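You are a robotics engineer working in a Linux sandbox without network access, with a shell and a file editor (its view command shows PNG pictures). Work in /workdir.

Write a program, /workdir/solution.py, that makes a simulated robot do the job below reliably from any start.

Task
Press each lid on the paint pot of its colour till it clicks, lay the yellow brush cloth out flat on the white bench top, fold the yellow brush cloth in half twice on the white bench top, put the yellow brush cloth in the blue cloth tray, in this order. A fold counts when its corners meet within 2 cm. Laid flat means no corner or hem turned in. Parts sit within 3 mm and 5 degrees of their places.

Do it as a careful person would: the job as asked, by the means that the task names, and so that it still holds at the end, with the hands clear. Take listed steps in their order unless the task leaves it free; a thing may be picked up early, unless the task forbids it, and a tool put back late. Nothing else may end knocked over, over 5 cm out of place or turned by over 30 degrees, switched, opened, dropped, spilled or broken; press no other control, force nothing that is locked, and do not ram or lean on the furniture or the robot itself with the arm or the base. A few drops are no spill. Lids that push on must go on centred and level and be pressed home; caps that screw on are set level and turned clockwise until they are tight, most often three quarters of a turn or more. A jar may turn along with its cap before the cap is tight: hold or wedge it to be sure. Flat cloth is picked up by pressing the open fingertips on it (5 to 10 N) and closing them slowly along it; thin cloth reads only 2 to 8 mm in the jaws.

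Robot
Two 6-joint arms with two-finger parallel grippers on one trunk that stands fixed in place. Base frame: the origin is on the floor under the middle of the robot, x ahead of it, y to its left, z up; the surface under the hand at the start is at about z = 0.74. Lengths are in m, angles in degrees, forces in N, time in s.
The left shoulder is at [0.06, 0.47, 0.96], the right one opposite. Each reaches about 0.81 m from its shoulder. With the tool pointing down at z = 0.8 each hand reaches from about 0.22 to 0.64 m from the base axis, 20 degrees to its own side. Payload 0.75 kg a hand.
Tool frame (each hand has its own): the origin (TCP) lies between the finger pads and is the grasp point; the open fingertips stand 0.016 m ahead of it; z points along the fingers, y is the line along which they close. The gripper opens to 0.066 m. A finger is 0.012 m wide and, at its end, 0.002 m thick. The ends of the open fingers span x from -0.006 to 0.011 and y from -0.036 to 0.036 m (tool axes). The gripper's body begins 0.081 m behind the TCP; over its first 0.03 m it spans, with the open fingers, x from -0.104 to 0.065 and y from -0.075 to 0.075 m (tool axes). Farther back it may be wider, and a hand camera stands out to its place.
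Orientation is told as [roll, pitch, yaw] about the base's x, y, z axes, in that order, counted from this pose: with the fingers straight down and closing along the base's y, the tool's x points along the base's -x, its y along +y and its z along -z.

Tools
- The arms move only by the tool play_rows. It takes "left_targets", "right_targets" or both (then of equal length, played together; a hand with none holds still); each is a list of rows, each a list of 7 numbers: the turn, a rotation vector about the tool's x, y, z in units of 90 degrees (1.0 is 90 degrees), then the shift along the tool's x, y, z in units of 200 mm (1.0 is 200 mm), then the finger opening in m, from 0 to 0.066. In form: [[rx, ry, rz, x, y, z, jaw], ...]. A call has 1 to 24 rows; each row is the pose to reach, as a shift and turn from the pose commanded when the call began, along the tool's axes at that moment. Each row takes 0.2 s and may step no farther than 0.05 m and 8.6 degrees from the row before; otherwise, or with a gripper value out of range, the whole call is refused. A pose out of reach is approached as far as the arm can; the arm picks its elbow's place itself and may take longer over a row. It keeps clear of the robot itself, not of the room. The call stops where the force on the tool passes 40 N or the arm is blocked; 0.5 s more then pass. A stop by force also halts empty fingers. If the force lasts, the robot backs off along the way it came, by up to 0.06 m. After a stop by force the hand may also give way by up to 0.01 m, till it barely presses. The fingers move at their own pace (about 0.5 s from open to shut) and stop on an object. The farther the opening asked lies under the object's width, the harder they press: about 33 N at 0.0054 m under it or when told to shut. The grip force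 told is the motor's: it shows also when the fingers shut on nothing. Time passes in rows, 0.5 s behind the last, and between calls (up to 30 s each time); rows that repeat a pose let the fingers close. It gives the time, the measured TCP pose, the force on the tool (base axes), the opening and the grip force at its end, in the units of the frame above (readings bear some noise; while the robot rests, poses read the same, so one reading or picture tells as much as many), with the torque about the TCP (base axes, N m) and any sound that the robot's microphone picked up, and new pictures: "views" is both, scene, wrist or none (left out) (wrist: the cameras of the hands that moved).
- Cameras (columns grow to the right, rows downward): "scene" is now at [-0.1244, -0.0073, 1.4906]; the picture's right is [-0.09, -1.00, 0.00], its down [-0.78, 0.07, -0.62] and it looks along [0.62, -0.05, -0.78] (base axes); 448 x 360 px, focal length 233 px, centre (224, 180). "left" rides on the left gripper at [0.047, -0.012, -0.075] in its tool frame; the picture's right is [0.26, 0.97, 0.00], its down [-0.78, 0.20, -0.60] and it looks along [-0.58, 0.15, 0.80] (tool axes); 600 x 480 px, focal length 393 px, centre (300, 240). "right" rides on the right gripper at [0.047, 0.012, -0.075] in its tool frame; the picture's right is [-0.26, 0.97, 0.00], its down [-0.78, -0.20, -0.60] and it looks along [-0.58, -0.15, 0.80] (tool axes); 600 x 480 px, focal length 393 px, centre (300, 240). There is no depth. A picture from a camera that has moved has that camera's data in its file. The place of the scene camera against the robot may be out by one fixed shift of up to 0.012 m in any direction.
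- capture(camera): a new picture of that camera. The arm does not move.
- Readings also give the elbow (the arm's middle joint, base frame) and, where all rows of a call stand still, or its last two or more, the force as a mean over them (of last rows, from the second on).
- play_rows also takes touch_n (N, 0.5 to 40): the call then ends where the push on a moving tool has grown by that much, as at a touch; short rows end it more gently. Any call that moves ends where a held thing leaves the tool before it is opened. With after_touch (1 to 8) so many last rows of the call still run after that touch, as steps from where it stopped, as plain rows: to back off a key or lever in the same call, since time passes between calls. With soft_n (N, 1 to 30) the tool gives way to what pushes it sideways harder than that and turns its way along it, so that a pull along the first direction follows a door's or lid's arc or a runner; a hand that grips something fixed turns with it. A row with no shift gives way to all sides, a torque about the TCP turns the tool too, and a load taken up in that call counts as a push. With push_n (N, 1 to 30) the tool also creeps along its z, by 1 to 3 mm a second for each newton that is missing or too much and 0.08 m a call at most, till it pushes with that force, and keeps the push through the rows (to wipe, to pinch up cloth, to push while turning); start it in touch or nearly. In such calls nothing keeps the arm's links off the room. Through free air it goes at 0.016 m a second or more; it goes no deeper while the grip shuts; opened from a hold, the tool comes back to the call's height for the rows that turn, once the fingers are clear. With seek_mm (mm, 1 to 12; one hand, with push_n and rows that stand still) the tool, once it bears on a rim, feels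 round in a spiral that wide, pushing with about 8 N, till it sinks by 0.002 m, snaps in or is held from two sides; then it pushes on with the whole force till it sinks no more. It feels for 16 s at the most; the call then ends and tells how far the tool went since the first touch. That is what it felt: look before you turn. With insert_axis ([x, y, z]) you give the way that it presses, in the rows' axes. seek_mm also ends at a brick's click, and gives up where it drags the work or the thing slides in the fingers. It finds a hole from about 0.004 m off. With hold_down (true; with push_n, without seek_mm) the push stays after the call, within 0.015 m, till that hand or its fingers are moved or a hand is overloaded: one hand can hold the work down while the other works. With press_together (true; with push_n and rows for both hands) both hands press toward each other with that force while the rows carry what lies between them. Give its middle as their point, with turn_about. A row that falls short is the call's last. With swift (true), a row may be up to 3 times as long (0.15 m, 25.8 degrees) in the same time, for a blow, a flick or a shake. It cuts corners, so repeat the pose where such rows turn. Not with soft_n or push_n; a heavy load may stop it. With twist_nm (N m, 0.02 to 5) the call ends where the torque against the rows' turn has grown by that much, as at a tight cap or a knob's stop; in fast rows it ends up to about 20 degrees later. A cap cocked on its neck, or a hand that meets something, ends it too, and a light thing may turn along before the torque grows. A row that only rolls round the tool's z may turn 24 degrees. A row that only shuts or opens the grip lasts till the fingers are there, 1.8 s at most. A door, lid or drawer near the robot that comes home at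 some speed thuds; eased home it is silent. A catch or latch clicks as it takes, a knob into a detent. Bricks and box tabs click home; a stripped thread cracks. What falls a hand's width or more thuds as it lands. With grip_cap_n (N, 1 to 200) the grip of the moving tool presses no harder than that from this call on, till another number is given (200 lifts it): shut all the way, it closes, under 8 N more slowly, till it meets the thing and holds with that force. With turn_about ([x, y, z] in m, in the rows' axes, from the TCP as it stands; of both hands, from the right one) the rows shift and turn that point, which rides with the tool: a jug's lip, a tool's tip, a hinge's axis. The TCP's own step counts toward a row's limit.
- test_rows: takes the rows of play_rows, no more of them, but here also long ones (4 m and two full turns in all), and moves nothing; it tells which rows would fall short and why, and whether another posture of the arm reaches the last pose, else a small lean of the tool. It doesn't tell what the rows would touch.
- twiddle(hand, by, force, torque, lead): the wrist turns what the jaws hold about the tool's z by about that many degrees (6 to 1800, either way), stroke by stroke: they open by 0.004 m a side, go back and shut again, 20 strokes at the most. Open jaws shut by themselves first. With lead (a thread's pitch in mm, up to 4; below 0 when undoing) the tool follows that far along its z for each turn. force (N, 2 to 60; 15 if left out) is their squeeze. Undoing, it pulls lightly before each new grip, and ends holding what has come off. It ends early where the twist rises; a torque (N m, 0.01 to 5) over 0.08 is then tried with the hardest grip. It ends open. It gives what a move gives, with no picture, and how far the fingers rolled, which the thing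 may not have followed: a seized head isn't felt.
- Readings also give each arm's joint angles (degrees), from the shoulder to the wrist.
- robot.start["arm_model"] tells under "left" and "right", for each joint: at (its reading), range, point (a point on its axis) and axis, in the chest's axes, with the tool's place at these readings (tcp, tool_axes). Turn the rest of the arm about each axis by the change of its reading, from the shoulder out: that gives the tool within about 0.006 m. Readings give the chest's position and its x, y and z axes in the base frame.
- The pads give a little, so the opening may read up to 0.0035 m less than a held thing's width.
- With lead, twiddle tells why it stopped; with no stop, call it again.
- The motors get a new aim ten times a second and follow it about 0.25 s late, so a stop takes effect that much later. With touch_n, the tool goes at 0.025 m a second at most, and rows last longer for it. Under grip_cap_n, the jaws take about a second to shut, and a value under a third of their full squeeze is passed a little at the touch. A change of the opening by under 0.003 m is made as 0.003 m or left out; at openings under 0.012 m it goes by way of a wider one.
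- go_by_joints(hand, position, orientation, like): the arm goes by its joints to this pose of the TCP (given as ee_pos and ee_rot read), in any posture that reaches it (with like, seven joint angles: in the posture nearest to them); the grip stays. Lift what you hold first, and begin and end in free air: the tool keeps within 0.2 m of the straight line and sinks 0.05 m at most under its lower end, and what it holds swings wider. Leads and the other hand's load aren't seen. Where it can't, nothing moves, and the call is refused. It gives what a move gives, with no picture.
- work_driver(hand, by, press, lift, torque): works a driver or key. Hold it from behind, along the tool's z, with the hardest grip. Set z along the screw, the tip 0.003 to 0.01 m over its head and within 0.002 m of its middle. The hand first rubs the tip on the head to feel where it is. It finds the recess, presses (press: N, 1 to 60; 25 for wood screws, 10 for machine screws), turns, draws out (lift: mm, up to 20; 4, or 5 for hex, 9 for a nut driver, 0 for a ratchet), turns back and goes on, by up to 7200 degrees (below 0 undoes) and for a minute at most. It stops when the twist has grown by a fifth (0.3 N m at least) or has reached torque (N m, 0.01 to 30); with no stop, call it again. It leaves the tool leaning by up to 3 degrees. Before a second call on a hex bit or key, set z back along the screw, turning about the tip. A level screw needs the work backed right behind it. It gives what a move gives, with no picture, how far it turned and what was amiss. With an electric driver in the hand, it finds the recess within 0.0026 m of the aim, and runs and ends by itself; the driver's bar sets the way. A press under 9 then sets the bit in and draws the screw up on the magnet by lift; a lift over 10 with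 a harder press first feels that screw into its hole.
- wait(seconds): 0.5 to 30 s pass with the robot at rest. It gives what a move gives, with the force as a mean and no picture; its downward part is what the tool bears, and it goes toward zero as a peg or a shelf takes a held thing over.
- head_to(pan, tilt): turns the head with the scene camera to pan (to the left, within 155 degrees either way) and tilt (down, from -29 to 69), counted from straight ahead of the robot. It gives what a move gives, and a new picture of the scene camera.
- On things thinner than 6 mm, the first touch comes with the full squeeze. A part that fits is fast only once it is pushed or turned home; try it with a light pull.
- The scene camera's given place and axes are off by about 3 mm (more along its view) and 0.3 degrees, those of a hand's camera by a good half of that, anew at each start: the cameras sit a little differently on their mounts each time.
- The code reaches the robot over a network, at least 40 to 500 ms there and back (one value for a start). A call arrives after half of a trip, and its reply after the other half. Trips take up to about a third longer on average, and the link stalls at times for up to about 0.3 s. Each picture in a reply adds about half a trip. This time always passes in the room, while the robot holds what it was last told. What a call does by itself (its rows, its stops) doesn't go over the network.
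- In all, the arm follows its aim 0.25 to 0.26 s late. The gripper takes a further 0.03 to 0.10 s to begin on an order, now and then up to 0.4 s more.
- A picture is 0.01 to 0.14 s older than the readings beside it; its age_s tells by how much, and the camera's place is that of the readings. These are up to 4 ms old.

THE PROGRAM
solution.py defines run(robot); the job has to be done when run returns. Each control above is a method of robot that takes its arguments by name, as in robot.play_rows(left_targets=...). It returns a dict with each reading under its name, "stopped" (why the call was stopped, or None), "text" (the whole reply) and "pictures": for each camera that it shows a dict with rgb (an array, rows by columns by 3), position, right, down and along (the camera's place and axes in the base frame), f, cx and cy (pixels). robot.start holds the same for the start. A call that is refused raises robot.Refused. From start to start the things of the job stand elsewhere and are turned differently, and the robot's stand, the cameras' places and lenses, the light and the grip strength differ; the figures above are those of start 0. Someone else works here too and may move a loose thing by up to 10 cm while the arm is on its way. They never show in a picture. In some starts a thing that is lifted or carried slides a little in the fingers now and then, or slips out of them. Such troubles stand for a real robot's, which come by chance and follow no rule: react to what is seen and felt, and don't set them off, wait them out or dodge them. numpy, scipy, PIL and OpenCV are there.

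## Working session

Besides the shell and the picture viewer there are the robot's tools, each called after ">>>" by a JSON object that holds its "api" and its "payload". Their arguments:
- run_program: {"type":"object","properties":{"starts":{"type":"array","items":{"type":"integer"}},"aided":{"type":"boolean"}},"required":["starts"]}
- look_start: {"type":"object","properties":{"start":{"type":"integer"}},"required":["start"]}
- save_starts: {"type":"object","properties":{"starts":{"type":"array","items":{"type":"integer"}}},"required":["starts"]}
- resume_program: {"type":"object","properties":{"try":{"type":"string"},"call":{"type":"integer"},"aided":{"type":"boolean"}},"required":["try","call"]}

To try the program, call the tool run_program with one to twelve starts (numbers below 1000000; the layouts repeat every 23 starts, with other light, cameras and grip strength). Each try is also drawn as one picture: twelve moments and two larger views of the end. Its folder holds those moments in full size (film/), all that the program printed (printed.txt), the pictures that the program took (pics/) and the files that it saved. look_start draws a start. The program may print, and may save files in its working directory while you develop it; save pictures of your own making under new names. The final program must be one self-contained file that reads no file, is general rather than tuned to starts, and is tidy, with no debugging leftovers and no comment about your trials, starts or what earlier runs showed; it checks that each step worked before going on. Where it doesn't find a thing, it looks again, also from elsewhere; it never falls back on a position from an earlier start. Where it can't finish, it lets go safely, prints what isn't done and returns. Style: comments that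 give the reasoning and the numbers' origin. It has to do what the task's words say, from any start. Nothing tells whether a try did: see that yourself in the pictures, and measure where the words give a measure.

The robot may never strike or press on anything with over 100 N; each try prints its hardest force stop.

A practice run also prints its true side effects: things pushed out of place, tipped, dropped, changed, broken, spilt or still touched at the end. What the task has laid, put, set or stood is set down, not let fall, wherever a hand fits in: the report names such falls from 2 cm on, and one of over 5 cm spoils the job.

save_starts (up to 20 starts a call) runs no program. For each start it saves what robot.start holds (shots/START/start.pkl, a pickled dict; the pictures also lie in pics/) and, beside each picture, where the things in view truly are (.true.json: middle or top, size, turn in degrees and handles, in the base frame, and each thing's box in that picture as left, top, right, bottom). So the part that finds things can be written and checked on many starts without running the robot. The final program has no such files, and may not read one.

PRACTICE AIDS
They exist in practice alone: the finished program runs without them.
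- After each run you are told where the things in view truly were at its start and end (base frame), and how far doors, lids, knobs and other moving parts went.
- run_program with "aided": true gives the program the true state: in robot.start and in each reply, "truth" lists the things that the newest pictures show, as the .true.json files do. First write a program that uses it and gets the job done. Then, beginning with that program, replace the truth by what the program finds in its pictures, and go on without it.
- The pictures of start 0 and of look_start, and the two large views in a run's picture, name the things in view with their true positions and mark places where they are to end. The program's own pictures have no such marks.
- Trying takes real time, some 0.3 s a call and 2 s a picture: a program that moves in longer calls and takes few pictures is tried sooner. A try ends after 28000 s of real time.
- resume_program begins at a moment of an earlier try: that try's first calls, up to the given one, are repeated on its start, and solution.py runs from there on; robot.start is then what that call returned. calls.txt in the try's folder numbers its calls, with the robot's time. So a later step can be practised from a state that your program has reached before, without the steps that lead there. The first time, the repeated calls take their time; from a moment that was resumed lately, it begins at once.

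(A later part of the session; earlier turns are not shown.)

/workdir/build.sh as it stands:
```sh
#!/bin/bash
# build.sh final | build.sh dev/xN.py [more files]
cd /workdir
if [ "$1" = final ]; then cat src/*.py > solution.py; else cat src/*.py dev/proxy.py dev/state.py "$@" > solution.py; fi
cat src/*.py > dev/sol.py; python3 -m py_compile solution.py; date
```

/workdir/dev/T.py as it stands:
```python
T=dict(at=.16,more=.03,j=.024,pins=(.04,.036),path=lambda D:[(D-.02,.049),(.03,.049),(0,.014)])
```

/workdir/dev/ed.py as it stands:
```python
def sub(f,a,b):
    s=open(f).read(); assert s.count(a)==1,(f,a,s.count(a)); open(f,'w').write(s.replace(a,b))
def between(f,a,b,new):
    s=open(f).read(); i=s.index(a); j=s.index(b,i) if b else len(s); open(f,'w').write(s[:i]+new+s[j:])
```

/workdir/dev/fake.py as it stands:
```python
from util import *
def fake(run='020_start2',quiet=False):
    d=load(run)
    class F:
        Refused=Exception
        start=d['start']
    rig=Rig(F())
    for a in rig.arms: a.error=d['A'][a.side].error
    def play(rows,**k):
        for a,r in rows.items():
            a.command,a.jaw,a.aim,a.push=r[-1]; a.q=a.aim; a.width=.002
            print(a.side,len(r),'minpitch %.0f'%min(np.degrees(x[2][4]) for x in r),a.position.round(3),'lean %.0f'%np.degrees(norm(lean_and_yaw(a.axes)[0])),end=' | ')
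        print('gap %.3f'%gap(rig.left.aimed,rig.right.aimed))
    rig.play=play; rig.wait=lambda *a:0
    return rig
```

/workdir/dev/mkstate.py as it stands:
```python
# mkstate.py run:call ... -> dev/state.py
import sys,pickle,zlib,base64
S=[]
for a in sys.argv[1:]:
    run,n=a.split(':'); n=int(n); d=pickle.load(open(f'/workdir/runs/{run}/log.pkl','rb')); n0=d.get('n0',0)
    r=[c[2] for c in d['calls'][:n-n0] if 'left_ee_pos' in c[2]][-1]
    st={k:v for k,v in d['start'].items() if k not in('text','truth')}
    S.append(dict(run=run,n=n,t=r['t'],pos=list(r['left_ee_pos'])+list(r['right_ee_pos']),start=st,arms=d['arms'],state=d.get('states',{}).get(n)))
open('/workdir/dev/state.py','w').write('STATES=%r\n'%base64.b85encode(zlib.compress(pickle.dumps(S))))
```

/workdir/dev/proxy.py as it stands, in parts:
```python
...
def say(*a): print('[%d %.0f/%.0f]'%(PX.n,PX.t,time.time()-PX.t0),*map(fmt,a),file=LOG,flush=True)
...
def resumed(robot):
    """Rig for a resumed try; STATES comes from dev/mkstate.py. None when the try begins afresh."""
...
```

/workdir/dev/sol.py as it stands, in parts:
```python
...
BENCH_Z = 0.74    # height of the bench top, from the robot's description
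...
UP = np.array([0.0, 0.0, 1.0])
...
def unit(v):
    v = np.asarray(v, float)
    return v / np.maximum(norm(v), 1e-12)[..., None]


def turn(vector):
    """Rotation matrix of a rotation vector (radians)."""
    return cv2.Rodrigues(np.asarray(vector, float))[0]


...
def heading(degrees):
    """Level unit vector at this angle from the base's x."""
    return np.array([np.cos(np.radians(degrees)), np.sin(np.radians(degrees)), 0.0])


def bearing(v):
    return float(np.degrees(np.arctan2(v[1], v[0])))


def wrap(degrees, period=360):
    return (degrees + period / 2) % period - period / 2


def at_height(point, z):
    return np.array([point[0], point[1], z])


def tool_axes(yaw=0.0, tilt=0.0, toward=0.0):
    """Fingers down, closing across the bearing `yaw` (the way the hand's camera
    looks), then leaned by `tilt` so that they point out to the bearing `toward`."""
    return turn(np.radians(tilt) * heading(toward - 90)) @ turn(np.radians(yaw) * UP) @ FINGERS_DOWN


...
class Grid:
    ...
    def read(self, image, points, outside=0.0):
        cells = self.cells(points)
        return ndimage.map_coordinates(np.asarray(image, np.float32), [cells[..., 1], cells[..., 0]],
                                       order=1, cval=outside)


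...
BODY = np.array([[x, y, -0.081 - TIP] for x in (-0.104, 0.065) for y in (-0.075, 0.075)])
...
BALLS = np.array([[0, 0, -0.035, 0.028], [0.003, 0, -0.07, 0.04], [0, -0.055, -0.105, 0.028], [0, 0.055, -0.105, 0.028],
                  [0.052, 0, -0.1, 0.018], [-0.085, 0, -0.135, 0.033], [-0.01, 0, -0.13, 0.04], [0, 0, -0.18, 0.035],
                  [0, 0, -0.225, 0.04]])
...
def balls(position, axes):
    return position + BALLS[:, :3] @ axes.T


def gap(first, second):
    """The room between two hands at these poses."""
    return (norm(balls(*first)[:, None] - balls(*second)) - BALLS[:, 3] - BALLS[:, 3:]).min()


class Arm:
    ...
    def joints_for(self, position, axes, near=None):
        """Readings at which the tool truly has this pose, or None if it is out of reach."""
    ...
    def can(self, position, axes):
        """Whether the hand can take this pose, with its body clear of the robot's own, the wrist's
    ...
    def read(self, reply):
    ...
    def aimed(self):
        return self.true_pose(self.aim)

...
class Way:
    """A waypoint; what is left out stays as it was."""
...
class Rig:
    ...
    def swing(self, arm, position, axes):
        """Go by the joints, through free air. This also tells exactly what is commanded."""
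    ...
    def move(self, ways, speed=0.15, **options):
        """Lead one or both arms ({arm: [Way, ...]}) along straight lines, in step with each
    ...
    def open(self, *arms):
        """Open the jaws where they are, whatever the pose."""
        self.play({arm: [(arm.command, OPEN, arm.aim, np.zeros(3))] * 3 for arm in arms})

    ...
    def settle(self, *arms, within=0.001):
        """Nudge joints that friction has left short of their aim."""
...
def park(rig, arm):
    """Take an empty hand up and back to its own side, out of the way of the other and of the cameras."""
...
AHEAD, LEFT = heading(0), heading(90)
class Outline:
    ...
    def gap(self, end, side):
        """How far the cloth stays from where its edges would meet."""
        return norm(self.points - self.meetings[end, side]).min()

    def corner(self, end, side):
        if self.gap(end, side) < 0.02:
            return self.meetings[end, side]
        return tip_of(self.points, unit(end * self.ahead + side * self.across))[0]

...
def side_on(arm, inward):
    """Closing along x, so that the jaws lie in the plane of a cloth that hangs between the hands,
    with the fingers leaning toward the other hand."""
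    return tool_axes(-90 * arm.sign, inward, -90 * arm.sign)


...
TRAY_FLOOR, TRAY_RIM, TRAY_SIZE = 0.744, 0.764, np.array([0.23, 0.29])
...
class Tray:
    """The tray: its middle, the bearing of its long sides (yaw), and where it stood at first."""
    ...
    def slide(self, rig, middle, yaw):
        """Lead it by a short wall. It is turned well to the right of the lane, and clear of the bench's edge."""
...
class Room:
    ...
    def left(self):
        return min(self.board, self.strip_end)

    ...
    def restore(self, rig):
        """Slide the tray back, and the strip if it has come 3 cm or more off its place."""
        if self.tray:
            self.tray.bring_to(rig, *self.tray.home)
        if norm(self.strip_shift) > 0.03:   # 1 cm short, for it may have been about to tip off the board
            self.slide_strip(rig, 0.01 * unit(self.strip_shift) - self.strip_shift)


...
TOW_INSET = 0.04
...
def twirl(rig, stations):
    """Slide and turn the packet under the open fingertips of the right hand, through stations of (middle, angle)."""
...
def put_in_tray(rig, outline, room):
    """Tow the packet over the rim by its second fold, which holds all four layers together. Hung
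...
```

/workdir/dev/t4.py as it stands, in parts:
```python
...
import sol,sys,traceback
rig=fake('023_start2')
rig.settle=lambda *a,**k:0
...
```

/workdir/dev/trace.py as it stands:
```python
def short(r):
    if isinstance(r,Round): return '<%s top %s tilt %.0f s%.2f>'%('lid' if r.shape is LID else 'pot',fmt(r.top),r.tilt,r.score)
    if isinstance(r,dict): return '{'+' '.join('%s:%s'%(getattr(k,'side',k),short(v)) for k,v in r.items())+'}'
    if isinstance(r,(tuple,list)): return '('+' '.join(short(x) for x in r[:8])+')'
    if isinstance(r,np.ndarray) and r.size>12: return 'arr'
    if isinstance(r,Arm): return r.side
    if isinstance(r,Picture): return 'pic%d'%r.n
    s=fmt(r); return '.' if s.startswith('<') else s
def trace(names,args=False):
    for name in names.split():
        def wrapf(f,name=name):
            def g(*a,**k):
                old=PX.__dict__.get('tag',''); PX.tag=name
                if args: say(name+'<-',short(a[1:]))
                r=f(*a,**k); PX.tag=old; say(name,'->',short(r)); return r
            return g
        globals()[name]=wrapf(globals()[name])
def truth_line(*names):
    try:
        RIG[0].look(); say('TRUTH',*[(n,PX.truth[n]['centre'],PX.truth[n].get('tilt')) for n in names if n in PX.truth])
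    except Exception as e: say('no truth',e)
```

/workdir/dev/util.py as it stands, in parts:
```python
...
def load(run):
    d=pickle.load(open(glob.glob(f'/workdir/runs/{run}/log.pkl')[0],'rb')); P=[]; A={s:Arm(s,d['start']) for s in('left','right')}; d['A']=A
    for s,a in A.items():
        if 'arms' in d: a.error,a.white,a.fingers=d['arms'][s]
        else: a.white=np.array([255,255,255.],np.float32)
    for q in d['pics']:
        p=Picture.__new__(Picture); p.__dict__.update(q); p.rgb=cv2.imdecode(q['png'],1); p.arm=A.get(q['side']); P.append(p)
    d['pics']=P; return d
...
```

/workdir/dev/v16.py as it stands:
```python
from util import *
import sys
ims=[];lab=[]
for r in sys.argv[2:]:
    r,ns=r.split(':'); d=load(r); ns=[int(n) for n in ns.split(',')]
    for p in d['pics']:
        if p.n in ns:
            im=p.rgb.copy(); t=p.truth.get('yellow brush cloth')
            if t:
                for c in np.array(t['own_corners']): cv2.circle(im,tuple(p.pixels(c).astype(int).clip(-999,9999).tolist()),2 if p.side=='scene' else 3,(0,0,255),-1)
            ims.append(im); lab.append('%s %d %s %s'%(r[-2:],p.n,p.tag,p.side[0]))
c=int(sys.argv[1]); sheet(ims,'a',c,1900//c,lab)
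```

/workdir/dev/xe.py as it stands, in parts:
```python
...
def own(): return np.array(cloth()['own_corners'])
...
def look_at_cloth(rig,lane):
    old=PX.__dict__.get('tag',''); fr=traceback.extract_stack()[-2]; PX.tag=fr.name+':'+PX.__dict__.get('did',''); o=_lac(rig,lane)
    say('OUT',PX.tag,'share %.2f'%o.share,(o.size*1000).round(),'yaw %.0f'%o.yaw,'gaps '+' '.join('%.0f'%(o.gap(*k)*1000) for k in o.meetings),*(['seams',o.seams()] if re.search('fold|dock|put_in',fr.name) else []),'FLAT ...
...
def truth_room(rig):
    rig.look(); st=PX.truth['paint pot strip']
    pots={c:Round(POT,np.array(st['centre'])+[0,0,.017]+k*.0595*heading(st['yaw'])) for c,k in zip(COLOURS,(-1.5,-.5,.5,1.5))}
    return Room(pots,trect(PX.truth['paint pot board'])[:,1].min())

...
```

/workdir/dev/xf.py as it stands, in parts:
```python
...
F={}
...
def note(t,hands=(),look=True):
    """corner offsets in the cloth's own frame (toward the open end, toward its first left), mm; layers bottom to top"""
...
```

```bash
cd /workdir; cut -c1-170 runs/043_start0/log.txt
```

```text
[210 410/1] resumed 030_start0 209
[218 416/6] OUT main: share 0.25 [211. 148.] yaw -26 gaps 2 18 7 10  open 0.27 d [13.  7.  7. 19. 15. 14.] top 0.767
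[218 416/6] F2 begin [7 2] [14  1] [13 -5] z [ 1  3  4 15] max 14/19 at [ 645 -232] open 0.27 top 0.767
[232 446/40] OUT main: share 0.25 [150. 209.] yaw 1 gaps 6 5 4 5  open 0.27 d [14.  7.  8. 19. 14. 14.] top 0.76
[236 461/54] SLIDE from [ 0.443 -0.474] -25 to [ 0.34 -0.07] -90
[252 495/91] TRAY True [ 0.35  -0.072] yaw -90 2 true [0.344, -0.072] -91 open 0.26 d [13.  7.  8. 19. 14. 14.] top 0.759
[260 505/100] OUT dock_tray:dock_tray share 0.26 [150. 207.] yaw 4 gaps 5 6 5 3 seams 0  open 0.26 d [13.  7.  8. 19. 14. 14.] top 0.759
[260 505/100] F2 dock_tray [7 1] [14  1] [13 -6] z [ 1  3  3 14] max 14/19 at [ 632 -153] open 0.26 top 0.759
[260 505/100] DOCKED
[266 520/119]    >> stopped in row 5 (right hand): the force on the tool passed its limit at 40 N (the readings are from after the stop); the commanded pose is now the me
[266 520/119] SETBACK stopped in row 5 (right hand): the force on the tool passed its limit at 40 N (the readings are from after the stop); the commanded pose is now the 
[266 520/119] Traceback (most recent call last):
  File "solution.py", line 2294, in run
    try: main(PX)
         ~~~~^^^^
  File "solution.py", line 2459, in main
    o=put_in_tray(rig,o,room)
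  File "solution.py", line 2447, in g
    PX.did=name; o=f(rig,outline,*a)
                   ~^^^^^^^^^^^^^^^^
  File "solution.py", line 2179, in put_in_tray
    pin, apart, lean = take_hem(rig, outline, 4, (TOW_INSET, TOW_INSET), pins=TOW_PINS)
                       ~~~~~~~~^^^^^^^^^^^^^^^^^^^^^^^^^^^^^^^^^^^^^^^^^^^^^^^^^^^^^^^^
  File "solution.py", line 2089, in take_hem
    pin = take_edge(rig, {arm: (point, np.cross(along, UP)) for arm, point in points.items()}, layers, lean, **options)
  File "solution.py", line 2430, in take_edge
    o0=own(); pin=_te(rig,edges,*a,**k); peek('pinched',edges); o=own()[F['I']]
                  ~~~^^^^^^^^^^^^^^^^^^
  File "solution.py", line 2008, in take_edge
    pinch(rig, holds, EDGE_FORCE, opening, {arm: inward for arm, (_, inward) in edges.items()})
    ~~~~~^^^^^^^^^^^^^^^^^^^^^^^^^^^^^^^^^^^^^^^^^^^^^^^^^^^^^^^^^^^^^^^^^^^^^^^^^^^^^^^^^^^^^^
  File "solution.py", line 2366, in pinch
    _pinch(rig,holds,*a,**k); say('PINCH',who,[round(a.width*1000,1) for a in holds])
    ~~~~~~^^^^^^^^^^^^^^^^^^
  File "solution.py", line 1351, in pinch
    rig.move({arm: [Way(position + min(1, (k + 1) / count) * slide[arm], jaw=opening * (1 - k / count),
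    ~~~~~~~~^^^^^^^^^^^^^^^^^^^^^^^^^^^^^^^^^^^^^^^^^^^^^^^^^^^^^^^^^^^^^^^^^^^^^^^^^^^^^^^^^^^^^^^^^^^
                        push=-(force + 2 * k / count) * UP) for k in range(count + 1)]
                        ^^^^^^^^^^^^^^^^^^^^^^^^^^^^^^^^^^^^^^^^^^^^^^^^^^^^^^^^^^^^^^
              for arm, (position, _) in holds.items()})
              ^^^^^^^^^^^^^^^^^^^^^^^^^^^^^^^^^^^^^^^^^
  File "solution.py", line 484, in move
    self.play(rows, **options)
    ~~~~~~~~~^^^^^^^^^^^^^^^^^
  File "solution.py", line 509, in play
    raise Setback(reply["stopped"] or "an arm couldn't follow its path")
<run_path>.Setback: stopped in row 5 (right hand): the force on the tool passed its limit at 40 N (the readings are from after the stop); the commanded pose is now the me

[266 520/119] end, MB 159
```

```bash
cd /workdir/dev; cat calls.py; python3 calls.py 043_start0 260 267; ls ../runs/043_start0/film
```

```text
import sys
from util import *
d=load(sys.argv[1]); n0=d.get('n0',0); A=d['A']
for k,(n,kw,o) in enumerate(d['calls']):
    i=k+1+n0
    if int(sys.argv[2])<=i<=int(sys.argv[3]) and 'left_ee_pos' in o:
        s=''
        for side in sys.argv[4].split(',') if len(sys.argv)>4 else ('left','right'):
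            a=A[side]; a.read(o); aim=a.true_pose(d['states'][i][side][0])[0] if i in d['states'] else a.position
            l,y=lean_and_yaw(a.axes)
            s+=' %s p%s e%s l%.0f y%.0f w%.1f F%s'%(side[0],a.position.round(3),((a.position-aim)*1000).round(),np.degrees(norm(l)),y,a.width*1000,a.force.round())
        print(i,n[:4],len(kw.get('left_targets') or kw.get('right_targets') or []),'t%.0f'%o['t'],' '.join(s.split()),o['stopped'] or '')
261 play 18 t511 l p[ 0.497 -0.018 0.768] e[ 1. 2. -1.] l29 y-89 w51.0 F[-1. 0. 0.] r p[ 0.501 -0.129 0.768] e[-0. -1. -1.] l28 y95 w50.0 F[-1. -1. -0.] 
262 play 4 t513 l p[ 0.499 -0.021 0.773] e[ 3. -1. 4.] l29 y-89 w51.0 F[ 1. -0. 0.] r p[ 0.501 -0.128 0.768] e[-0. -1. -1.] l29 y94 w50.0 F[-2. 0. 0.] 
263 play 4 t514 l p[ 0.497 -0.02 0.77 ] e[ 1. -0. 1.] l29 y-89 w51.0 F[-1. 1. -0.] r p[ 0.501 -0.128 0.769] e[-0. -0. -1.] l29 y94 w50.0 F[-2. -0. -2.] 
264 play 4 t516 l p[ 0.496 -0.018 0.768] e[-0. 1. -1.] l29 y-89 w51.0 F[-1. 1. -1.] r p[ 0.502 -0.128 0.768] e[ 0. -0. -1.] l29 y94 w50.0 F[1. 0. 0.] 
265 play 9 t518 l p[ 0.499 -0.016 0.748] e[ 3. 4. -1.] l28 y-90 w50.2 F[ 7. -9. 8.] r p[ 0.502 -0.131 0.748] e[ 1. -3. -1.] l27 y97 w49.4 F[ 4. 4. 10.] 
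266 play 11 t520 l p[ 0.493 -0.018 0.746] e[0. 0. 0.] l26 y-91 w24.6 F[ 3. -3. 2.] r p[ 0.495 -0.131 0.746] e[0. 0. 0.] l26 y98 w31.1 F[-2. -0. 2.] stopped in row 5 (right hand): the force on the tool passed its limit at 40 N (the readings are from after the stop); the commanded pose is now the measured one
00_408s.png
01_408s.png
02_410s.png
03_410s.png
04_417s.png
05_439s.png
06_447s.png
07_475s.png
08_488s.png
09_488s.png
10_506s.png
11_520s.png
```

View /workdir/runs/043_start0/film.png

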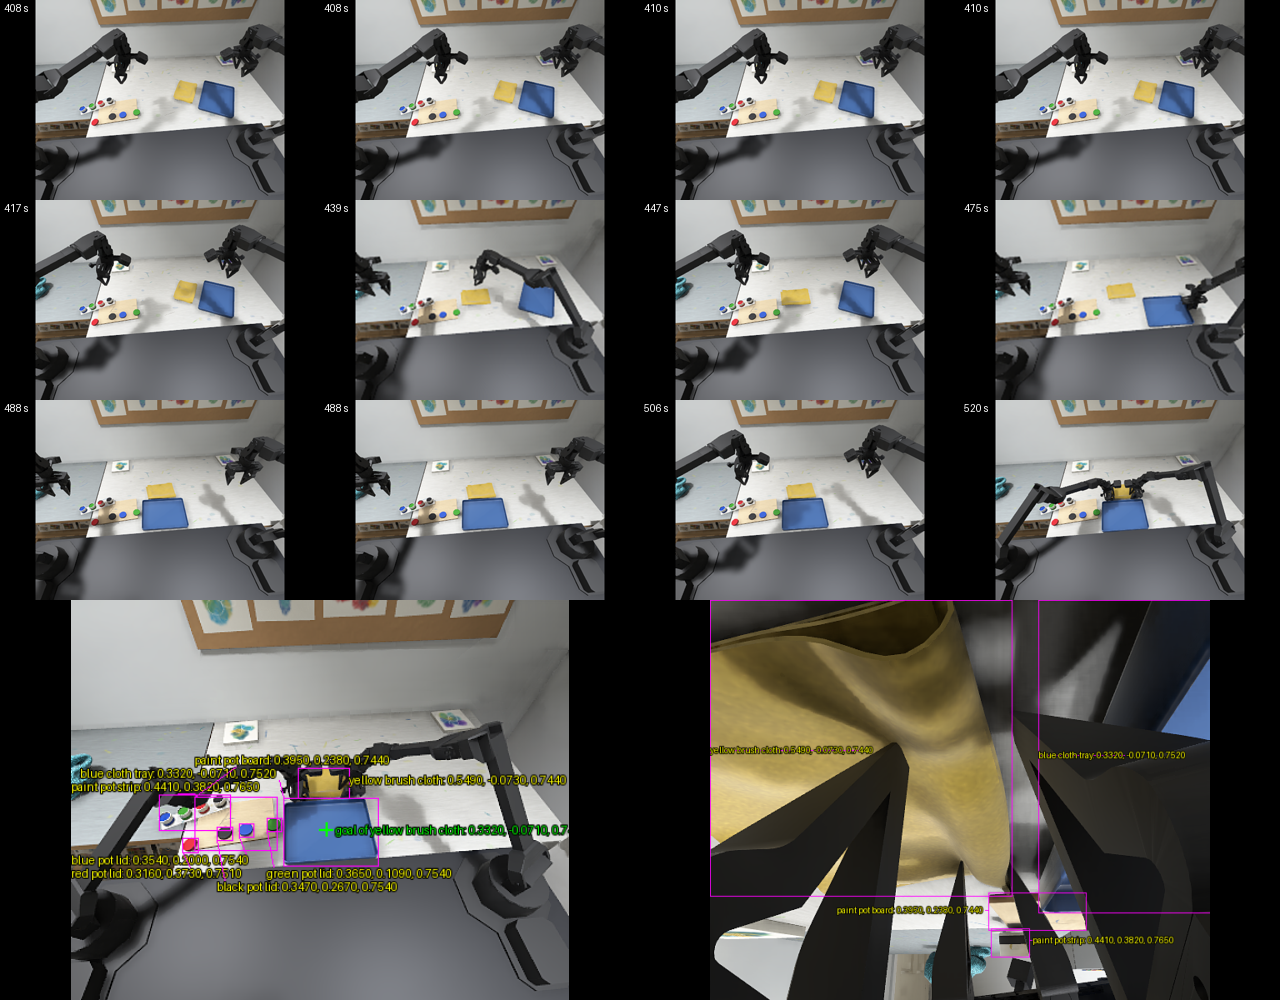

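```bash
cd /workdir; tail -9 runs/043_start0/calls.txt | cut -c1-200; head -3 runs/043_start0/calls.txt | cut -c1-200; cd dev; python3 - <<'E'
from util import *
d=load('043_start0'); print(d['calls'][-1][2]['text'][:900])
E
```

```text
258 505.4 s capture
259 505.8 s capture
260 506.2 s capture
261 511.1 s play_rows
262 512.7 s play_rows
263 514.3 s play_rows
264 515.9 s play_rows
265 518.5 s play_rows
266 520.1 s play_rows
1 1.3 s go_by_joints
2 3.6 s go_by_joints
3 3.9 s capture
t: 520.1
left_ee_pos: [0.4849, -0.0142, 0.7572]
left_ee_rot: [9.5, -23.2, -98.4]
left_force: [3.3, -3.1, 2.5]
left_torque: [0.08, 0.06, 0.05]
left_width: 0.0246
left_gripper_force: 0.1
left_joint angles: [44.9, 61.5, 0.0, 50.6, 16.9, 47.3, -60.8]
left_elbow: [0.2668, 0.2639, 1.051]
right_ee_pos: [0.4889, -0.1413, 0.7615]
right_ee_rot: [-4.1, -26.0, 98.6]
right_force: [-2.5, -0.2, 1.8]
right_torque: [-0.01, 0.0, 0.01]
right_width: 0.0311
right_gripper_force: 0.2
right_joint angles: [29.3, 45.6, 0.0, 82.9, 34.2, 43.0, -92.0]
right_elbow: [0.283, -0.345, 1.127]
left joints allow a turn about the tool's z of: [110.0, -230.0]
right joints allow a turn about the tool's z of: [260.0, -80.0]
chest position: [-0.0004, -0.0001, 0.9599]
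chest axes: [[1.0, 0.0, 0.0001], [0.0, 1.0, 0.0], [-0.0001, 0.0, 1.0]]
head pan, tilt: [-5.0, 51.6]
stops so far: 1, the hardest at 40 N
stopped in row 5 (right han
```

```bash
cd /workdir; python3 dev/mkstate.py 030_start0:209 043_start0:260; cat > dev/x29.py <<'E'
trace('')
def again(rig):
    room=truth_room(rig); o=look_at_cloth(rig,room.lane); t=PX.truth['cloth tray']
    room.tray=Tray.__new__(Tray); room.tray.middle=np.array(t['top']); room.tray.yaw=wrap(t['yaw']-90+30,180)-30; room.tray.home=np.array([.457,-.447,.74]),-26
    F.update(I=list(np.argsort(own()[:,2])),stage=2,rot=o.yaw-90); note('begin',look=False); return room,o
def main(robot):
    global TOW_INSET
    rig=resumed(robot); room,o=again(rig); TOW_INSET=.03
    room.tray.slide(rig,room.tray.middle-.016*AHEAD,-90); o=look_at_cloth(rig,room.lane); say('DOCKED')
    o=put_in_tray(rig,o,room)
    room.restore(rig); note('home')
E
./build.sh dev/trace.py dev/cache.py dev/xe.py dev/xf.py dev/x29.py
```

```text
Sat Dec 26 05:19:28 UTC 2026
```

>>> {"api": "resume_program", "payload": {"try": "043_start0", "call": 260, "aided": true}}

```text
start 0: the program ran to its end; ended at 605 s after 56 calls; force stops 0; side effects: none; picture: runs/044_start0/film.png
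truly, at the start (base frame, m): paint pot strip middle [0.441, 0.382, 0.765], turned -73.0 degrees; blue pot lid middle [0.354, 0.2, 0.754], turned 95.0 degrees; green pot lid middle [0.365, 0.109, 0.754], turned -119.0 degrees; red pot lid middle [0.316, 0.373, 0.751], turned 53.0 degrees; black pot lid middle [0.347, 0.267, 0.754], turned 95.0 degrees; yellow brush cloth middle [0.495, -0.048, 0.763], its own corners [[0.417, -0.129, 0.741], [0.49, -0.067, 0.741], [0.587, 0.026, 0.747], [0.415, -0.086, 0.757]], 22% lying open; white bench top top [0.6, -0.23, 0.74], turned -90.0 degrees; cloth tray top [0.457, -0.447, 0.744], turned -116.0 degrees; paint pot board middle [0.395, 0.238, 0.744], turned -85.0 degrees
truly, at the end (base frame, m): paint pot strip middle [0.441, 0.382, 0.765], turned -73.0 degrees; blue pot lid middle [0.354, 0.2, 0.754], turned 95.0 degrees; green pot lid middle [0.365, 0.109, 0.754], turned -119.0 degrees; red pot lid middle [0.316, 0.373, 0.751], turned 53.0 degrees; black pot lid middle [0.347, 0.267, 0.754], turned 95.0 degrees; yellow brush cloth middle [0.442, -0.434, 0.748], its own corners [[0.563, -0.432, 0.75], [0.557, -0.387, 0.747], [0.553, -0.387, 0.747], [0.548, -0.388, 0.745]], 28% lying open; white bench top top [0.6, -0.23, 0.74], turned -90.0 degrees; cloth tray top [0.454, -0.435, 0.744], turned -116.0 degrees; paint pot board middle [0.395, 0.238, 0.744], turned -85.0 degrees; blue cloth tray middle [0.454, -0.435, 0.752], turned -116.0 degrees
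```

```bash
cd /workdir; grep -v "^ " runs/044_start0/log.txt | cut -c1-170
```

```text
[261 508/1] resumed 043_start0 260
[269 512/6] OUT again: share 0.26 [150. 208.] yaw 5 gaps 6 4 5 6  open 0.26 d [13.  7.  8. 19. 14. 14.] top 0.759
[269 512/6] F2 begin [14  1] [7 1] [13 -6] z [ 1  3  3 14] max 14/19 at [ 632 -153] open 0.26 top 0.759
[269 512/6] SLIDE from [ 0.344 -0.072] -91 to [ 0.328 -0.072] -90
[281 533/21] OUT main: share 0.26 [150. 207.] yaw 5 gaps 5 3 4 6  open 0.26 d [13.  7.  8. 19. 14. 14.] top 0.759
[281 533/21] DOCKED
[285 548/45] PINCH take_edge [3, 2.2]
[288 548/50] EDGE left pin 0.038 from tip (in,aside,up)
[288 548/50] EDGE right pin 0.038 from tip (in,aside,up)
[288 548/50]    moved [21 15] [23 17] [23 16] [ 0 -3]
[298 567/91] OUT put_in_tray:put_in_tray share 0.27 [154. 214.] yaw 7 gaps 4 3 24 3 seams 1120  open 0.28 d [46.  4.  6. 48. 46.  9.] top 0.766
[298 567/91] F2 put_in_tray [8 3] [5 1] [ 29 -38] z [ 5  7  7 11] max 47/48 at [ 417 -137] open 0.28 top 0.766
[298 567/91] SLIDE from [ 0.328 -0.072] -90 to [ 0.457 -0.447] -26
[315 604/116] TRAY True [ 0.4612 -0.4346] yaw -27 2 true [0.454, -0.435] -26 open 0.28 d [45.  4.  5. 47. 46.  9.] top 0.766
[316 604/117] F2 home [0 9] [0 5] [46  9] z [ 5  7  7 10] max 46/47 at [ 548 -388] open 0.28 top 0.766
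[316 604/117] end, MB 149
```

```bash
cd /workdir/dev; for s in 0 2 6 9 14 16 22; do grep -A8 "F2 bring" ../runs/042_start$s/log.txt | grep -E "PINCH|moved" | cut -c1-80 | tr '\n' ' '; echo; done; python3 calls.py 044_start0 282 291;  python3 v16.py 3 044_start0:279,280,286,287,296,297
```

```text
[303 652/1287] PINCH take_edge [4.6] [305 652/1290]    moved [-7 24] [-8 24] [-11  24] [-5 20] [349 728/1416] PINCH pick_up [8.9] [569 1179/2167] PINCH take_edge [3] [571 1179/2170]    moved [ 1 -1] [ 1 -1] [2 0] [-3 -4] 
[310 634/1339] PINCH take_edge [2.8] [312 634/1342]    moved [4 2] [6 2] [5 2] [3 2] [357 717/1459] PINCH pick_up [3.2] [589 1177/2290] PINCH take_edge [2] [591 1177/2294]    moved [ 2 15] [ 1 17] [ 1 18] [ 4 15] [638 1264/2435] PINCH pick_up [2.4] 
[281 558/924] PINCH take_edge [2.8] [283 558/927]    moved [7 0] [6 1] [6 1] [ 5 -1] [327 631/1049] PINCH pick_up [10.4] 
[245 461/825] PINCH take_edge [9.9] [247 461/827]    moved [ 9 -3] [ 9 -2] [10 -1] [ 9 -4] [291 526/939] PINCH pick_up [9.3] 
[346 764/1530] PINCH take_edge [10.6] [348 764/1533]    moved [ 12 -11] [ 12 -12] [ 10 -14] [ 12 -12] [392 838/1643] PINCH pick_up [7.8] 
[382 838/1763] PINCH take_edge [3.4] [384 838/1766]    moved [ 1 -6] [ 1 -7] [ 1 -7] [-1 -4] [440 940/1906] PINCH pick_up [4.9] 
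[231 438/745] PINCH take_edge [3] [233 438/749]    moved [ 3 -3] [ 4 -2] [ 4 -4] [ 2 -5] [276 501/864] PINCH pick_up [2] 
282 play 18 t539 l p[ 0.497 -0.013 0.769] e[0. 1. 0.] l26 y-89 w51.0 F[-0. -0. 0.] r p[ 0.501 -0.137 0.769] e[-1. -1. 0.] l26 y94 w50.5 F[ 1. 2. -1.] 
283 play 9 t542 l p[ 0.497 -0.012 0.748] e[ 1. 2. -1.] l25 y-90 w50.2 F[ 4. -5. 9.] r p[ 0.499 -0.136 0.747] e[-3. -0. -1.] l24 y97 w50.2 F[ 2. 3. 12.] 
284 play 11 t545 l p[ 0.511 -0.017 0.746] e[-10. -4. -3.] l24 y-92 w8.9 F[ 0. -5. 13.] r p[ 0.518 -0.136 0.745] e[-9. -1. -3.] l23 y98 w5.9 F[-5. 0. 15.] 
285 play 9 t548 l p[ 0.517 -0.015 0.758] e[-5. -2. -5.] l26 y-90 w3.0 F[ 1. -0. -1.] r p[ 0.523 -0.134 0.76 ] e[-4. 1. -4.] l26 y94 w2.2 F[ 0. 0. -1.] 
289 play 24 t554 l p[ 0.28 -0.008 0.76 ] e[-3. -7. 4.] l26 y-91 w3.0 F[ 2. -8. -3.] r p[ 0.28 -0.137 0.759] e[-2. 7. 3.] l26 y91 w2.2 F[ 3. 9. -2.] 
290 play 2 t556 l p[ 0.279 -0.008 0.761] e[-4. -7. 5.] l26 y-91 w3.0 F[-1. -4. 0.] r p[ 0.28 -0.137 0.759] e[-2. 6. 3.] l25 y91 w2.2 F[0. 6. 0.] 
291 play 16 t560 l p[ 0.267 -0.001 0.816] e[-1. 0. -0.] l25 y-90 w33.8 F[ 0. -3. -2.] r p[ 0.267 -0.144 0.816] e[-0. -0. -0.] l25 y90 w33.8 F[ 2. 0. -1.] 
```

View /workdir/dev/a.png

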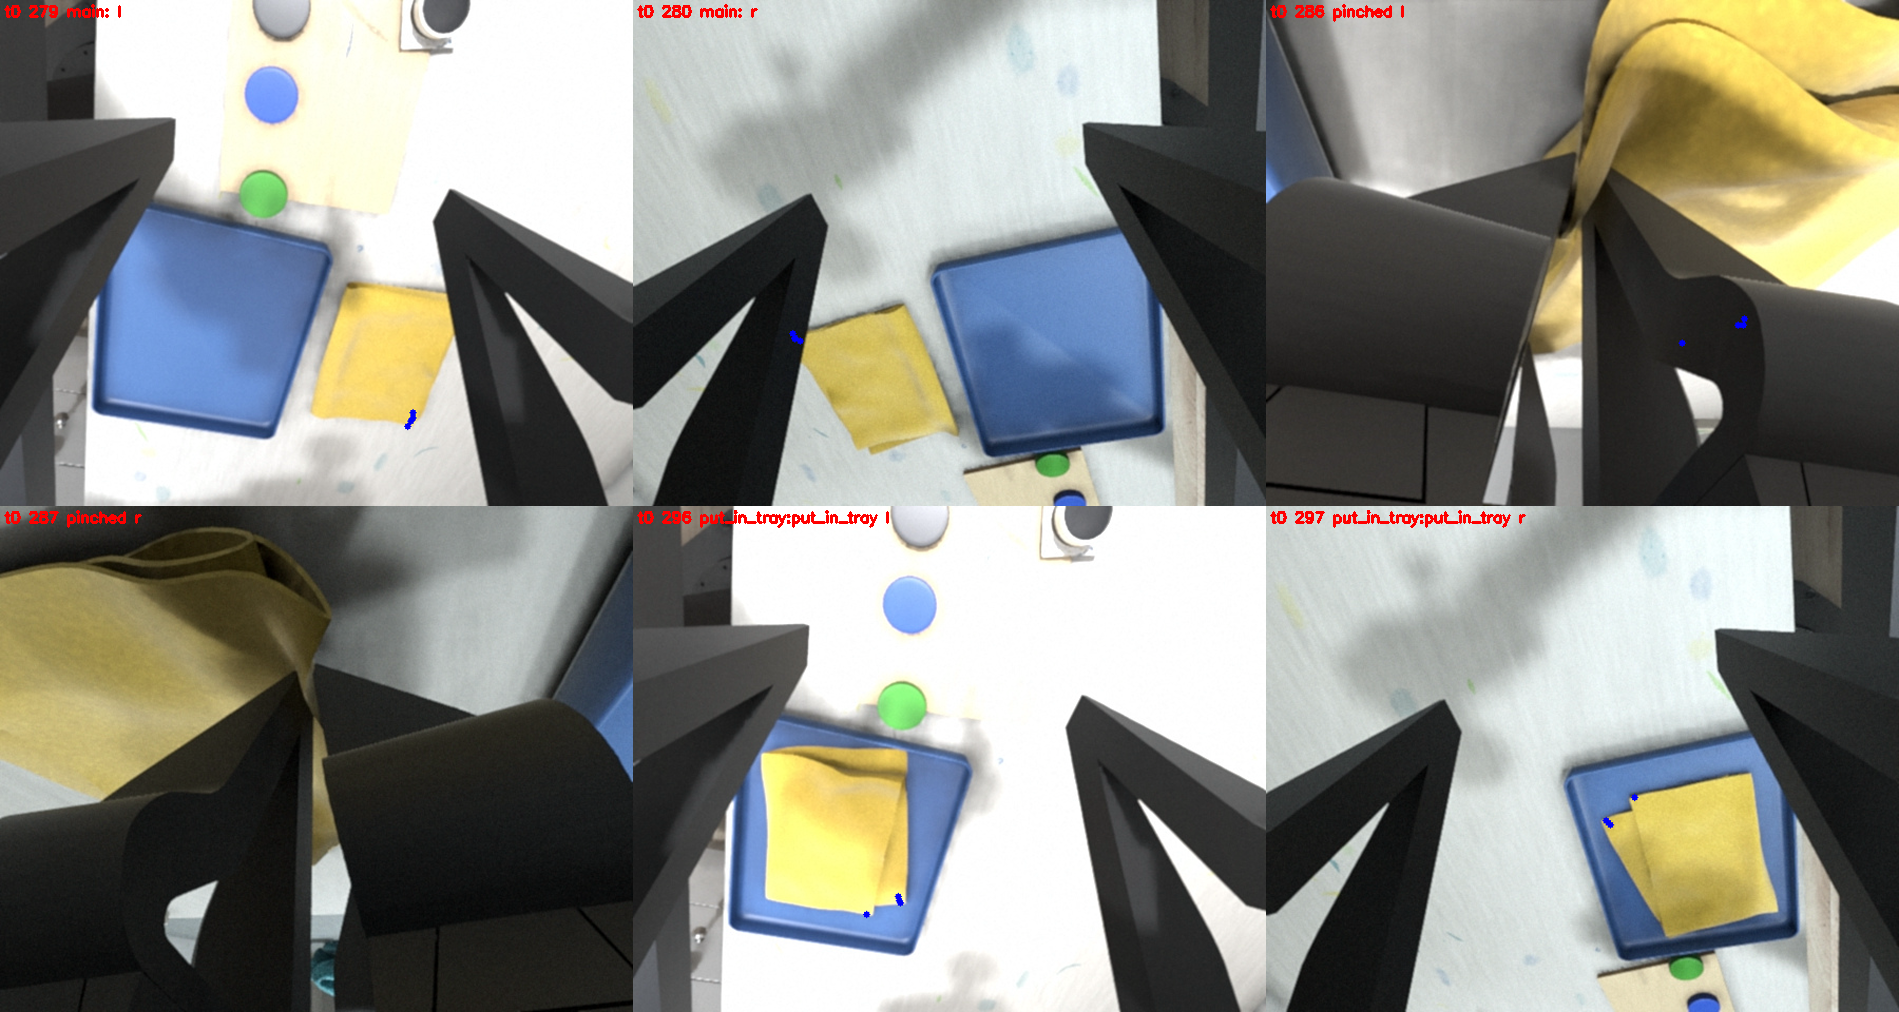

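```bash
cd /workdir; cat > dev/x30.py <<'E'
trace('')
def again(rig):
    room=truth_room(rig); o=look_at_cloth(rig,room.lane); t=PX.truth['cloth tray']
    room.tray=Tray.__new__(Tray); room.tray.middle=np.array(t['top']); room.tray.yaw=wrap(t['yaw']-90+30,180)-30; room.tray.home=np.array([.457,-.447,.74]),-26
    F.update(I=list(np.argsort(own()[:,2]+[.02,.002,.001,0])),stage=2,rot=o.yaw-90); note('begin',look=False); return room,o
def jaws_at(arm,lower,way,slant,jaw,push=None):
    axes=turn(np.radians(90-slant)*np.cross(way,UP))@tool_axes(bearing(way)+90*arm.sign)
    return Way(lower+jaw/2*axes[:,1]*np.sign(axes[:,1]@way),axes,jaw,push)
def scoop(rig,noses,way):
    a,j=T['a'],T['j']; z=BENCH_Z+.0025
    for arm,p in noses.items():
        w=jaws_at(arm,at_height(p-.012*way,.86),way,a,j); rig.swing(arm,w.position,w.axes)
    rig.move({arm:[jaws_at(arm,at_height(p-.012*way,z+.012),way,a,j)] for arm,p in noses.items()}); rig.settle(*noses,within=.0015)
    rig.move({arm:[jaws_at(arm,at_height(p-.012*way,z),way,a,j),Way(push=-T['f']*UP),jaws_at(arm,at_height(p+T['d']*way,z),way,a,j)] for arm,p in noses.items()},speed=.03)
    note('under',noses)
    n=int(round(j/.005))
    rig.move({arm:[jaws_at(arm,at_height(p+(T['d']+T['adv']*k/n)*way,z),way,a+(T.get('a2',a)-a)*k/n,j*(1-k/n)) for k in range(1,n+1)] for arm,p in noses.items()})
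    rig.move({arm:[Way(push=0*UP),Way(arm.aimed[0]+.012*UP)] for arm in noses},speed=.04)
    say('SCOOP',T,[round(a.width*1000,1) for a in noses]); note('scooped',noses)
def main(robot):
    rig=resumed(robot); room,o=again(rig); tray=room.tray
    if tray.middle[0]>.335:
        twirl(rig,list(zip(np.linspace(o.middle,[.58,-.07,BENCH_Z],3),np.linspace(o.yaw,0,3))))
        tray.slide(rig,np.array([.325,-.07,BENCH_Z]),-90); park(rig,rig.right); say('DOCKED'); o=look_at_cloth(rig,room.lane)
    along=unit(o.corner(-1,1)-o.corner(-1,-1)); way=np.cross(along,UP); mid=(o.corner(-1,1)+o.corner(-1,-1))/2
    scoop(rig,{arm:mid+arm.sign*.075*along for arm in rig.arms},way)
    if min(a.width for a in rig.arms)<T.get('least',.006): return
    s=(rig.left.aimed[0]+rig.right.aimed[0])/2; way=heading(tray.yaw+90); along=np.cross(UP,way); end=tray.middle-.06*way; a=T.get('a2',T['a'])
    def go(*st): rig.move({arm:[jaws_at(arm,at_height(p+arm.sign*.075*along,z),way,al,0.) for p,z,al in st] for arm in rig.arms},speed=.06)
    go((s-.02*way,TRAY_RIM+.012,a),(end+.12*way,TRAY_RIM+.012,a+5)); note('tow1')
    go((end+.05*way,TRAY_FLOOR+.016,72),(end,TRAY_FLOOR+.01,85)); note('tow2'); say([round(a.width*1000,1) for a in rig.arms])
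    rig.move({arm:[Way(arm.aimed[0]+.004*way,jaw=.026),Way(arm.aimed[0]+.004*way+.06*UP)] for arm in rig.arms},speed=.04); note('opened')
    look_at_cloth(rig,room.lane)
E
echo "T=dict(a=48,j=.05,f=3,d=.012,adv=.008)" > dev/T.py
./build.sh dev/trace.py dev/cache.py dev/xe.py dev/xf.py dev/x30.py dev/T.py; cd dev; cat > _t.py <<'E'
from fake import *
rig=fake('023_start2')
src=open('x30.py').read(); exec(src[src.index('def jaws_at'):src.index('def scoop')])
for x,z,a in((.49,.86,48),(.49,.742,48),(.525,.742,48),(.525,.742,40),(.385,.776,53),(.315,.76,72),(.265,.754,85)):
    P=[]
    for arm in rig.arms:
        w=jaws_at(arm,np.array([x,-.07+arm.sign*.075,z]),AHEAD,a,0.); q=arm.joints_for(w.position,w.axes); P.append((w.position,w.axes))
        print(x,z,a,arm.side,arm.can(w.position,w.axes),None if q is None else np.degrees(q).round(),(w.position+BODY@w.axes.T).min(0).round(3))
    print(gap(*P))
print(np.degrees(rig.left.limits).round().tolist())
E
python3 _t.py
```

```text
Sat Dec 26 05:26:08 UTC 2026
0.49 0.86 48 left True [ 57.  47.  62. -43.  58. 170.] [ 0.369 -0.06   0.882]
0.49 0.86 48 right False None [ 0.369 -0.249  0.882]
0.010000000000000023
0.49 0.742 48 left False None [ 0.369 -0.06   0.764]
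0.49 0.742 48 right False None [ 0.369 -0.249  0.764]
0.010000000000000023
0.525 0.742 48 left False None [ 0.404 -0.06   0.764]
0.525 0.742 48 right False None [ 0.404 -0.249  0.764]
0.010000000000000023
0.525 0.742 40 left False None [ 0.402 -0.06   0.747]
0.525 0.742 40 right False None [ 0.402 -0.249  0.747]
0.010000000000000023
0.385 0.776 53 left False None [ 0.267 -0.06   0.808]
0.385 0.776 53 right False None [ 0.267 -0.249  0.808]
0.010000000000000023
0.315 0.76 72 left False [ 67.  44.  80. -20.  55. 171.] [ 0.214 -0.06   0.829]
0.315 0.76 72 right False None [ 0.214 -0.249  0.829]
0.010000000000000023
0.265 0.754 85 left False [ 67.  44.  80.  -4.  58. 162.] [ 0.182 -0.06   0.844]
0.265 0.754 85 right False [ 59.  26. 115.  -3.  38. 155.] [ 0.182 -0.249  0.844]
0.010000000000000023
[[-175.0, 175.0], [-104.0, 70.0], [2.0, 178.0], [-175.0, 175.0], [-105.0, 126.0], [-175.0, 175.0]]
```

```bash
cd /workdir; python3 - <<'E'
import sys; sys.path.insert(0,'dev')
from ed import *
f='dev/x30.py'
sub(f,"@tool_axes(bearing(way)+90*arm.sign)\n    return Way(lower+","@turn(np.radians(bearing(way))*UP)@side_on(arm,LEAN)\n    return Way(lower+.0*axes[:,0]-.011*axes[:,0]*0+")
sub(f,"def jaws_at","LEAN=25\ndef jaws_at")
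s=open(f).read().replace("lower+.0*axes[:,0]-.011*axes[:,0]*0+","lower-np.interp(-axes[2,0],[-.1,.1],[-.006,.011])*axes[:,0]+").replace("p-.012*way","p-.005*way")
s=s.replace("    for arm,p in noses.items():\n        w=jaws_at(arm,at_height(p-.005*way,.86),way,a,j); rig.swing(arm,w.position,w.axes)\n","    rig.move({arm:[jaws_at(arm,at_height(p-.005*way,.86),way,a,j)] for arm,p in noses.items()})\n")
s=s.replace("    if min(a.width","    a=0\n    if min(a.width").replace("    a=0\n","").replace("arm.sign*.075*along","arm.sign*.07*along")
open(f,'w').write(s)
s=open('dev/_t.py').read().replace("src.index('def jaws_at')","src.index('LEAN=')").replace('.075','.07').replace('48','52').replace("(w.position+BODY@w.axes.T).min(0).round(3))","(w.position+BODY@w.axes.T).min(0).round(3),(balls(w.position,w.axes)[:,2]-BALLS[:,3]).round(3)[1:6])")
open('dev/_t.py','w').write(s)
E
echo "T=dict(a=52,a2=58,j=.05,f=3,d=.012,adv=.008)" > dev/T.py
./build.sh dev/trace.py dev/cache.py dev/xe.py dev/xf.py dev/x30.py dev/T.py; cd dev; python3 _t.py
```

```text
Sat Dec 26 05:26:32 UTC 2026
0.49 0.86 52 left True [ 51.  38.  81. -29.  24. -22.] [ 0.347 -0.063  0.865] [0.873 0.877 0.945 0.9   0.955]
0.49 0.86 52 right False [ 38.  22. 109. -10.   6. -47.] [ 0.347 -0.23   0.865] [0.873 0.945 0.877 0.9   0.955]
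0.014095835558952052
0.49 0.742 52 left True [ 51.  51.  81. -66.  15.  16.] [ 0.347 -0.063  0.747] [0.755 0.759 0.827 0.782 0.837]
0.49 0.742 52 right False [ 38.  39. 109.   9. -11. -66.] [ 0.347 -0.23   0.747] [0.755 0.827 0.759 0.782 0.837]
0.014095835558952052
0.525 0.742 52 left True [ 48.  55.  73. -44.  15.  -8.] [ 0.382 -0.063  0.747] [0.755 0.759 0.827 0.782 0.837]
0.525 0.742 52 right False [ 35.  42. 102.  -3.  -7. -56.] [ 0.382 -0.23   0.747] [0.755 0.827 0.759 0.782 0.837]
0.014095835558952052
0.525 0.742 40 left False [  50.   56.   78.   69.  -14. -125.] [ 0.372 -0.063  0.726] [0.745 0.736 0.82  0.771 0.814]
0.525 0.742 40 right False [ 38.  44. 107.  17. -24. -78.] [ 0.372 -0.23   0.726] [0.745 0.82  0.736 0.771 0.814]
0.014095835558952052
0.385 0.776 53 left True [ 61.  39.  99. -83.  21.  42.] [ 0.243 -0.063  0.783] [0.789 0.795 0.861 0.817 0.873]
0.385 0.776 53 right False [ 50.  26. 127.  32. -16. -79.] [ 0.243 -0.23   0.783] [0.789 0.861 0.795 0.817 0.873]
0.014095835558952052
0.315 0.76 72 left True [ 62.  36. 100. -14.  18. -16.] [ 0.201 -0.063  0.799] [0.784 0.81  0.844 0.812 0.882]
0.315 0.76 72 right False [  51.   22.  129.  130.    5. -168.] [ 0.201 -0.23   0.799] [0.784 0.844 0.81  0.812 0.882]
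0.014095835558952052
0.265 0.754 85 left False [ 63.  36. 101.  20.  24. -43.] [ 0.178 -0.063  0.812] [0.781 0.821 0.83  0.809 0.883]
0.265 0.754 85 right False [ 52.  21. 130.  67.  14. -99.] [ 0.178 -0.23   0.812] [0.781 0.83  0.821 0.809 0.883]
0.014095835558952052
[[-175.0, 175.0], [-104.0, 70.0], [2.0, 178.0], [-175.0, 175.0], [-105.0, 126.0], [-175.0, 175.0]]
```

```bash
cd /workdir/dev; cat > _t.py <<'E'
from fake import *
rig=fake('023_start2')
def pose(arm,p,a,lean,flip):
    ax=turn(np.radians(90-a)*np.cross(AHEAD,UP))@tool_axes(-90*arm.sign*flip,lean,-90*arm.sign)
    return p-np.interp(-ax[2,0],[-.1,.1],[-.006,.011])*ax[:,0],ax
path=[(.50,.86,90),(.50,.86,70),(.5,.84,52),(.5,.742,52),(.525,.742,52),(.525,.742,58),(.49,.776,58),(.385,.776,62),(.32,.76,72),(.275,.754,82)]
R={}
for arm in rig.arms:
  for flip in (1,-1):
    for lean in (-20,-10,0,10,20,30,40):
        q=None; Q=[]; P=[]
        for s0,s1 in zip(path,path[1:]):
            for x,z,a in np.linspace(s0,s1,6):
                p,ax=pose(arm,np.array([x,-.07+arm.sign*.07,z]),a,lean,flip); q=arm.joints_for(p,ax,q); P.append((p,ax))
                if q is None: break
                Q.append(np.degrees(q))
            if q is None: break
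        if q is None: print(arm.side,flip,lean,'fails at',x,z,a); continue
        Q=np.array(Q); R[arm.side,flip,lean]=P
        print(arm.side,flip,lean,'q4',Q[:,3].min().round(),Q[:,3].max().round(),'q5',Q[:,4].min().round(),'q6',Q[:,5].min().round(),Q[:,5].max().round(),'low %.3f'%min((balls(*p)[2:,2]-BALLS[2:,3]).min() for p in P),'front %.3f'%min((p+BODY@ax.T)[:,0].min() for p,ax in P))
for l in R:
    if l[0]=='left': print(l,[(r[1:],round(min(gap(a,b) for a,b in zip(R[l],R[r]))*1000)) for r in R if r[0]=='right' and min(gap(a,b) for a,b in zip(R[l],R[r]))>.005])
E
python3 _t.py
```

```text
left 1 -20 fails at 0.5 0.86 90.0
left 1 -10 fails at 0.5 0.86 90.0
left 1 0 fails at 0.5 0.86 90.0
left 1 10 fails at 0.5 0.86 90.0
left 1 20 fails at 0.5 0.86 90.0
left 1 30 q4 -92.0 35.0 q5 8.0 q6 -60.0 41.0 low 0.756 front 0.181
left 1 40 fails at 0.5 0.8008 52.0
left -1 -20 fails at 0.5 0.86 90.0
left -1 -10 fails at 0.5 0.86 90.0
left -1 0 fails at 0.5 0.86 90.0
left -1 10 fails at 0.5 0.86 90.0
left -1 20 fails at 0.5 0.86 90.0
left -1 30 fails at 0.5 0.7812 52.0
left -1 40 q4 40.0 153.0 q5 11.0 q6 -23.0 109.0 low 0.747 front 0.184
right 1 -20 q4 -49.0 -12.0 q5 59.0 q6 -51.0 1.0 low 0.760 front 0.185
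right 1 -10 q4 -54.0 -4.0 q5 45.0 q6 -51.0 5.0 low 0.762 front 0.186
right 1 0 q4 -61.0 4.0 q5 31.0 q6 -54.0 11.0 low 0.763 front 0.187
right 1 10 q4 -76.0 13.0 q5 18.0 q6 -59.0 24.0 low 0.763 front 0.185
right 1 20 q4 -134.0 31.0 q5 4.0 q6 -68.0 79.0 low 0.761 front 0.183
right 1 30 fails at 0.5 0.8204 52.0
right 1 40 fails at 0.5 0.84 52.0
right -1 -20 fails at 0.5 0.8204 52.0
right -1 -10 fails at 0.5 0.8204 52.0
right -1 0 fails at 0.5 0.8204 52.0
right -1 10 fails at 0.5 0.8204 52.0
right -1 20 fails at 0.5 0.8204 52.0
right -1 30 q4 36.0 162.0 q5 8.0 q6 -42.0 100.0 low 0.754 front 0.184
right -1 40 q4 51.0 144.0 q5 23.0 q6 -28.0 87.0 low 0.747 front 0.184
('left', 1, 30) [((1, 20), 14), ((-1, 30), 83), ((-1, 40), 102)]
('left', -1, 40) [((1, -10), 8), ((1, 0), 24), ((1, 10), 45), ((1, 20), 74), ((-1, 30), 114), ((-1, 40), 120)]
```

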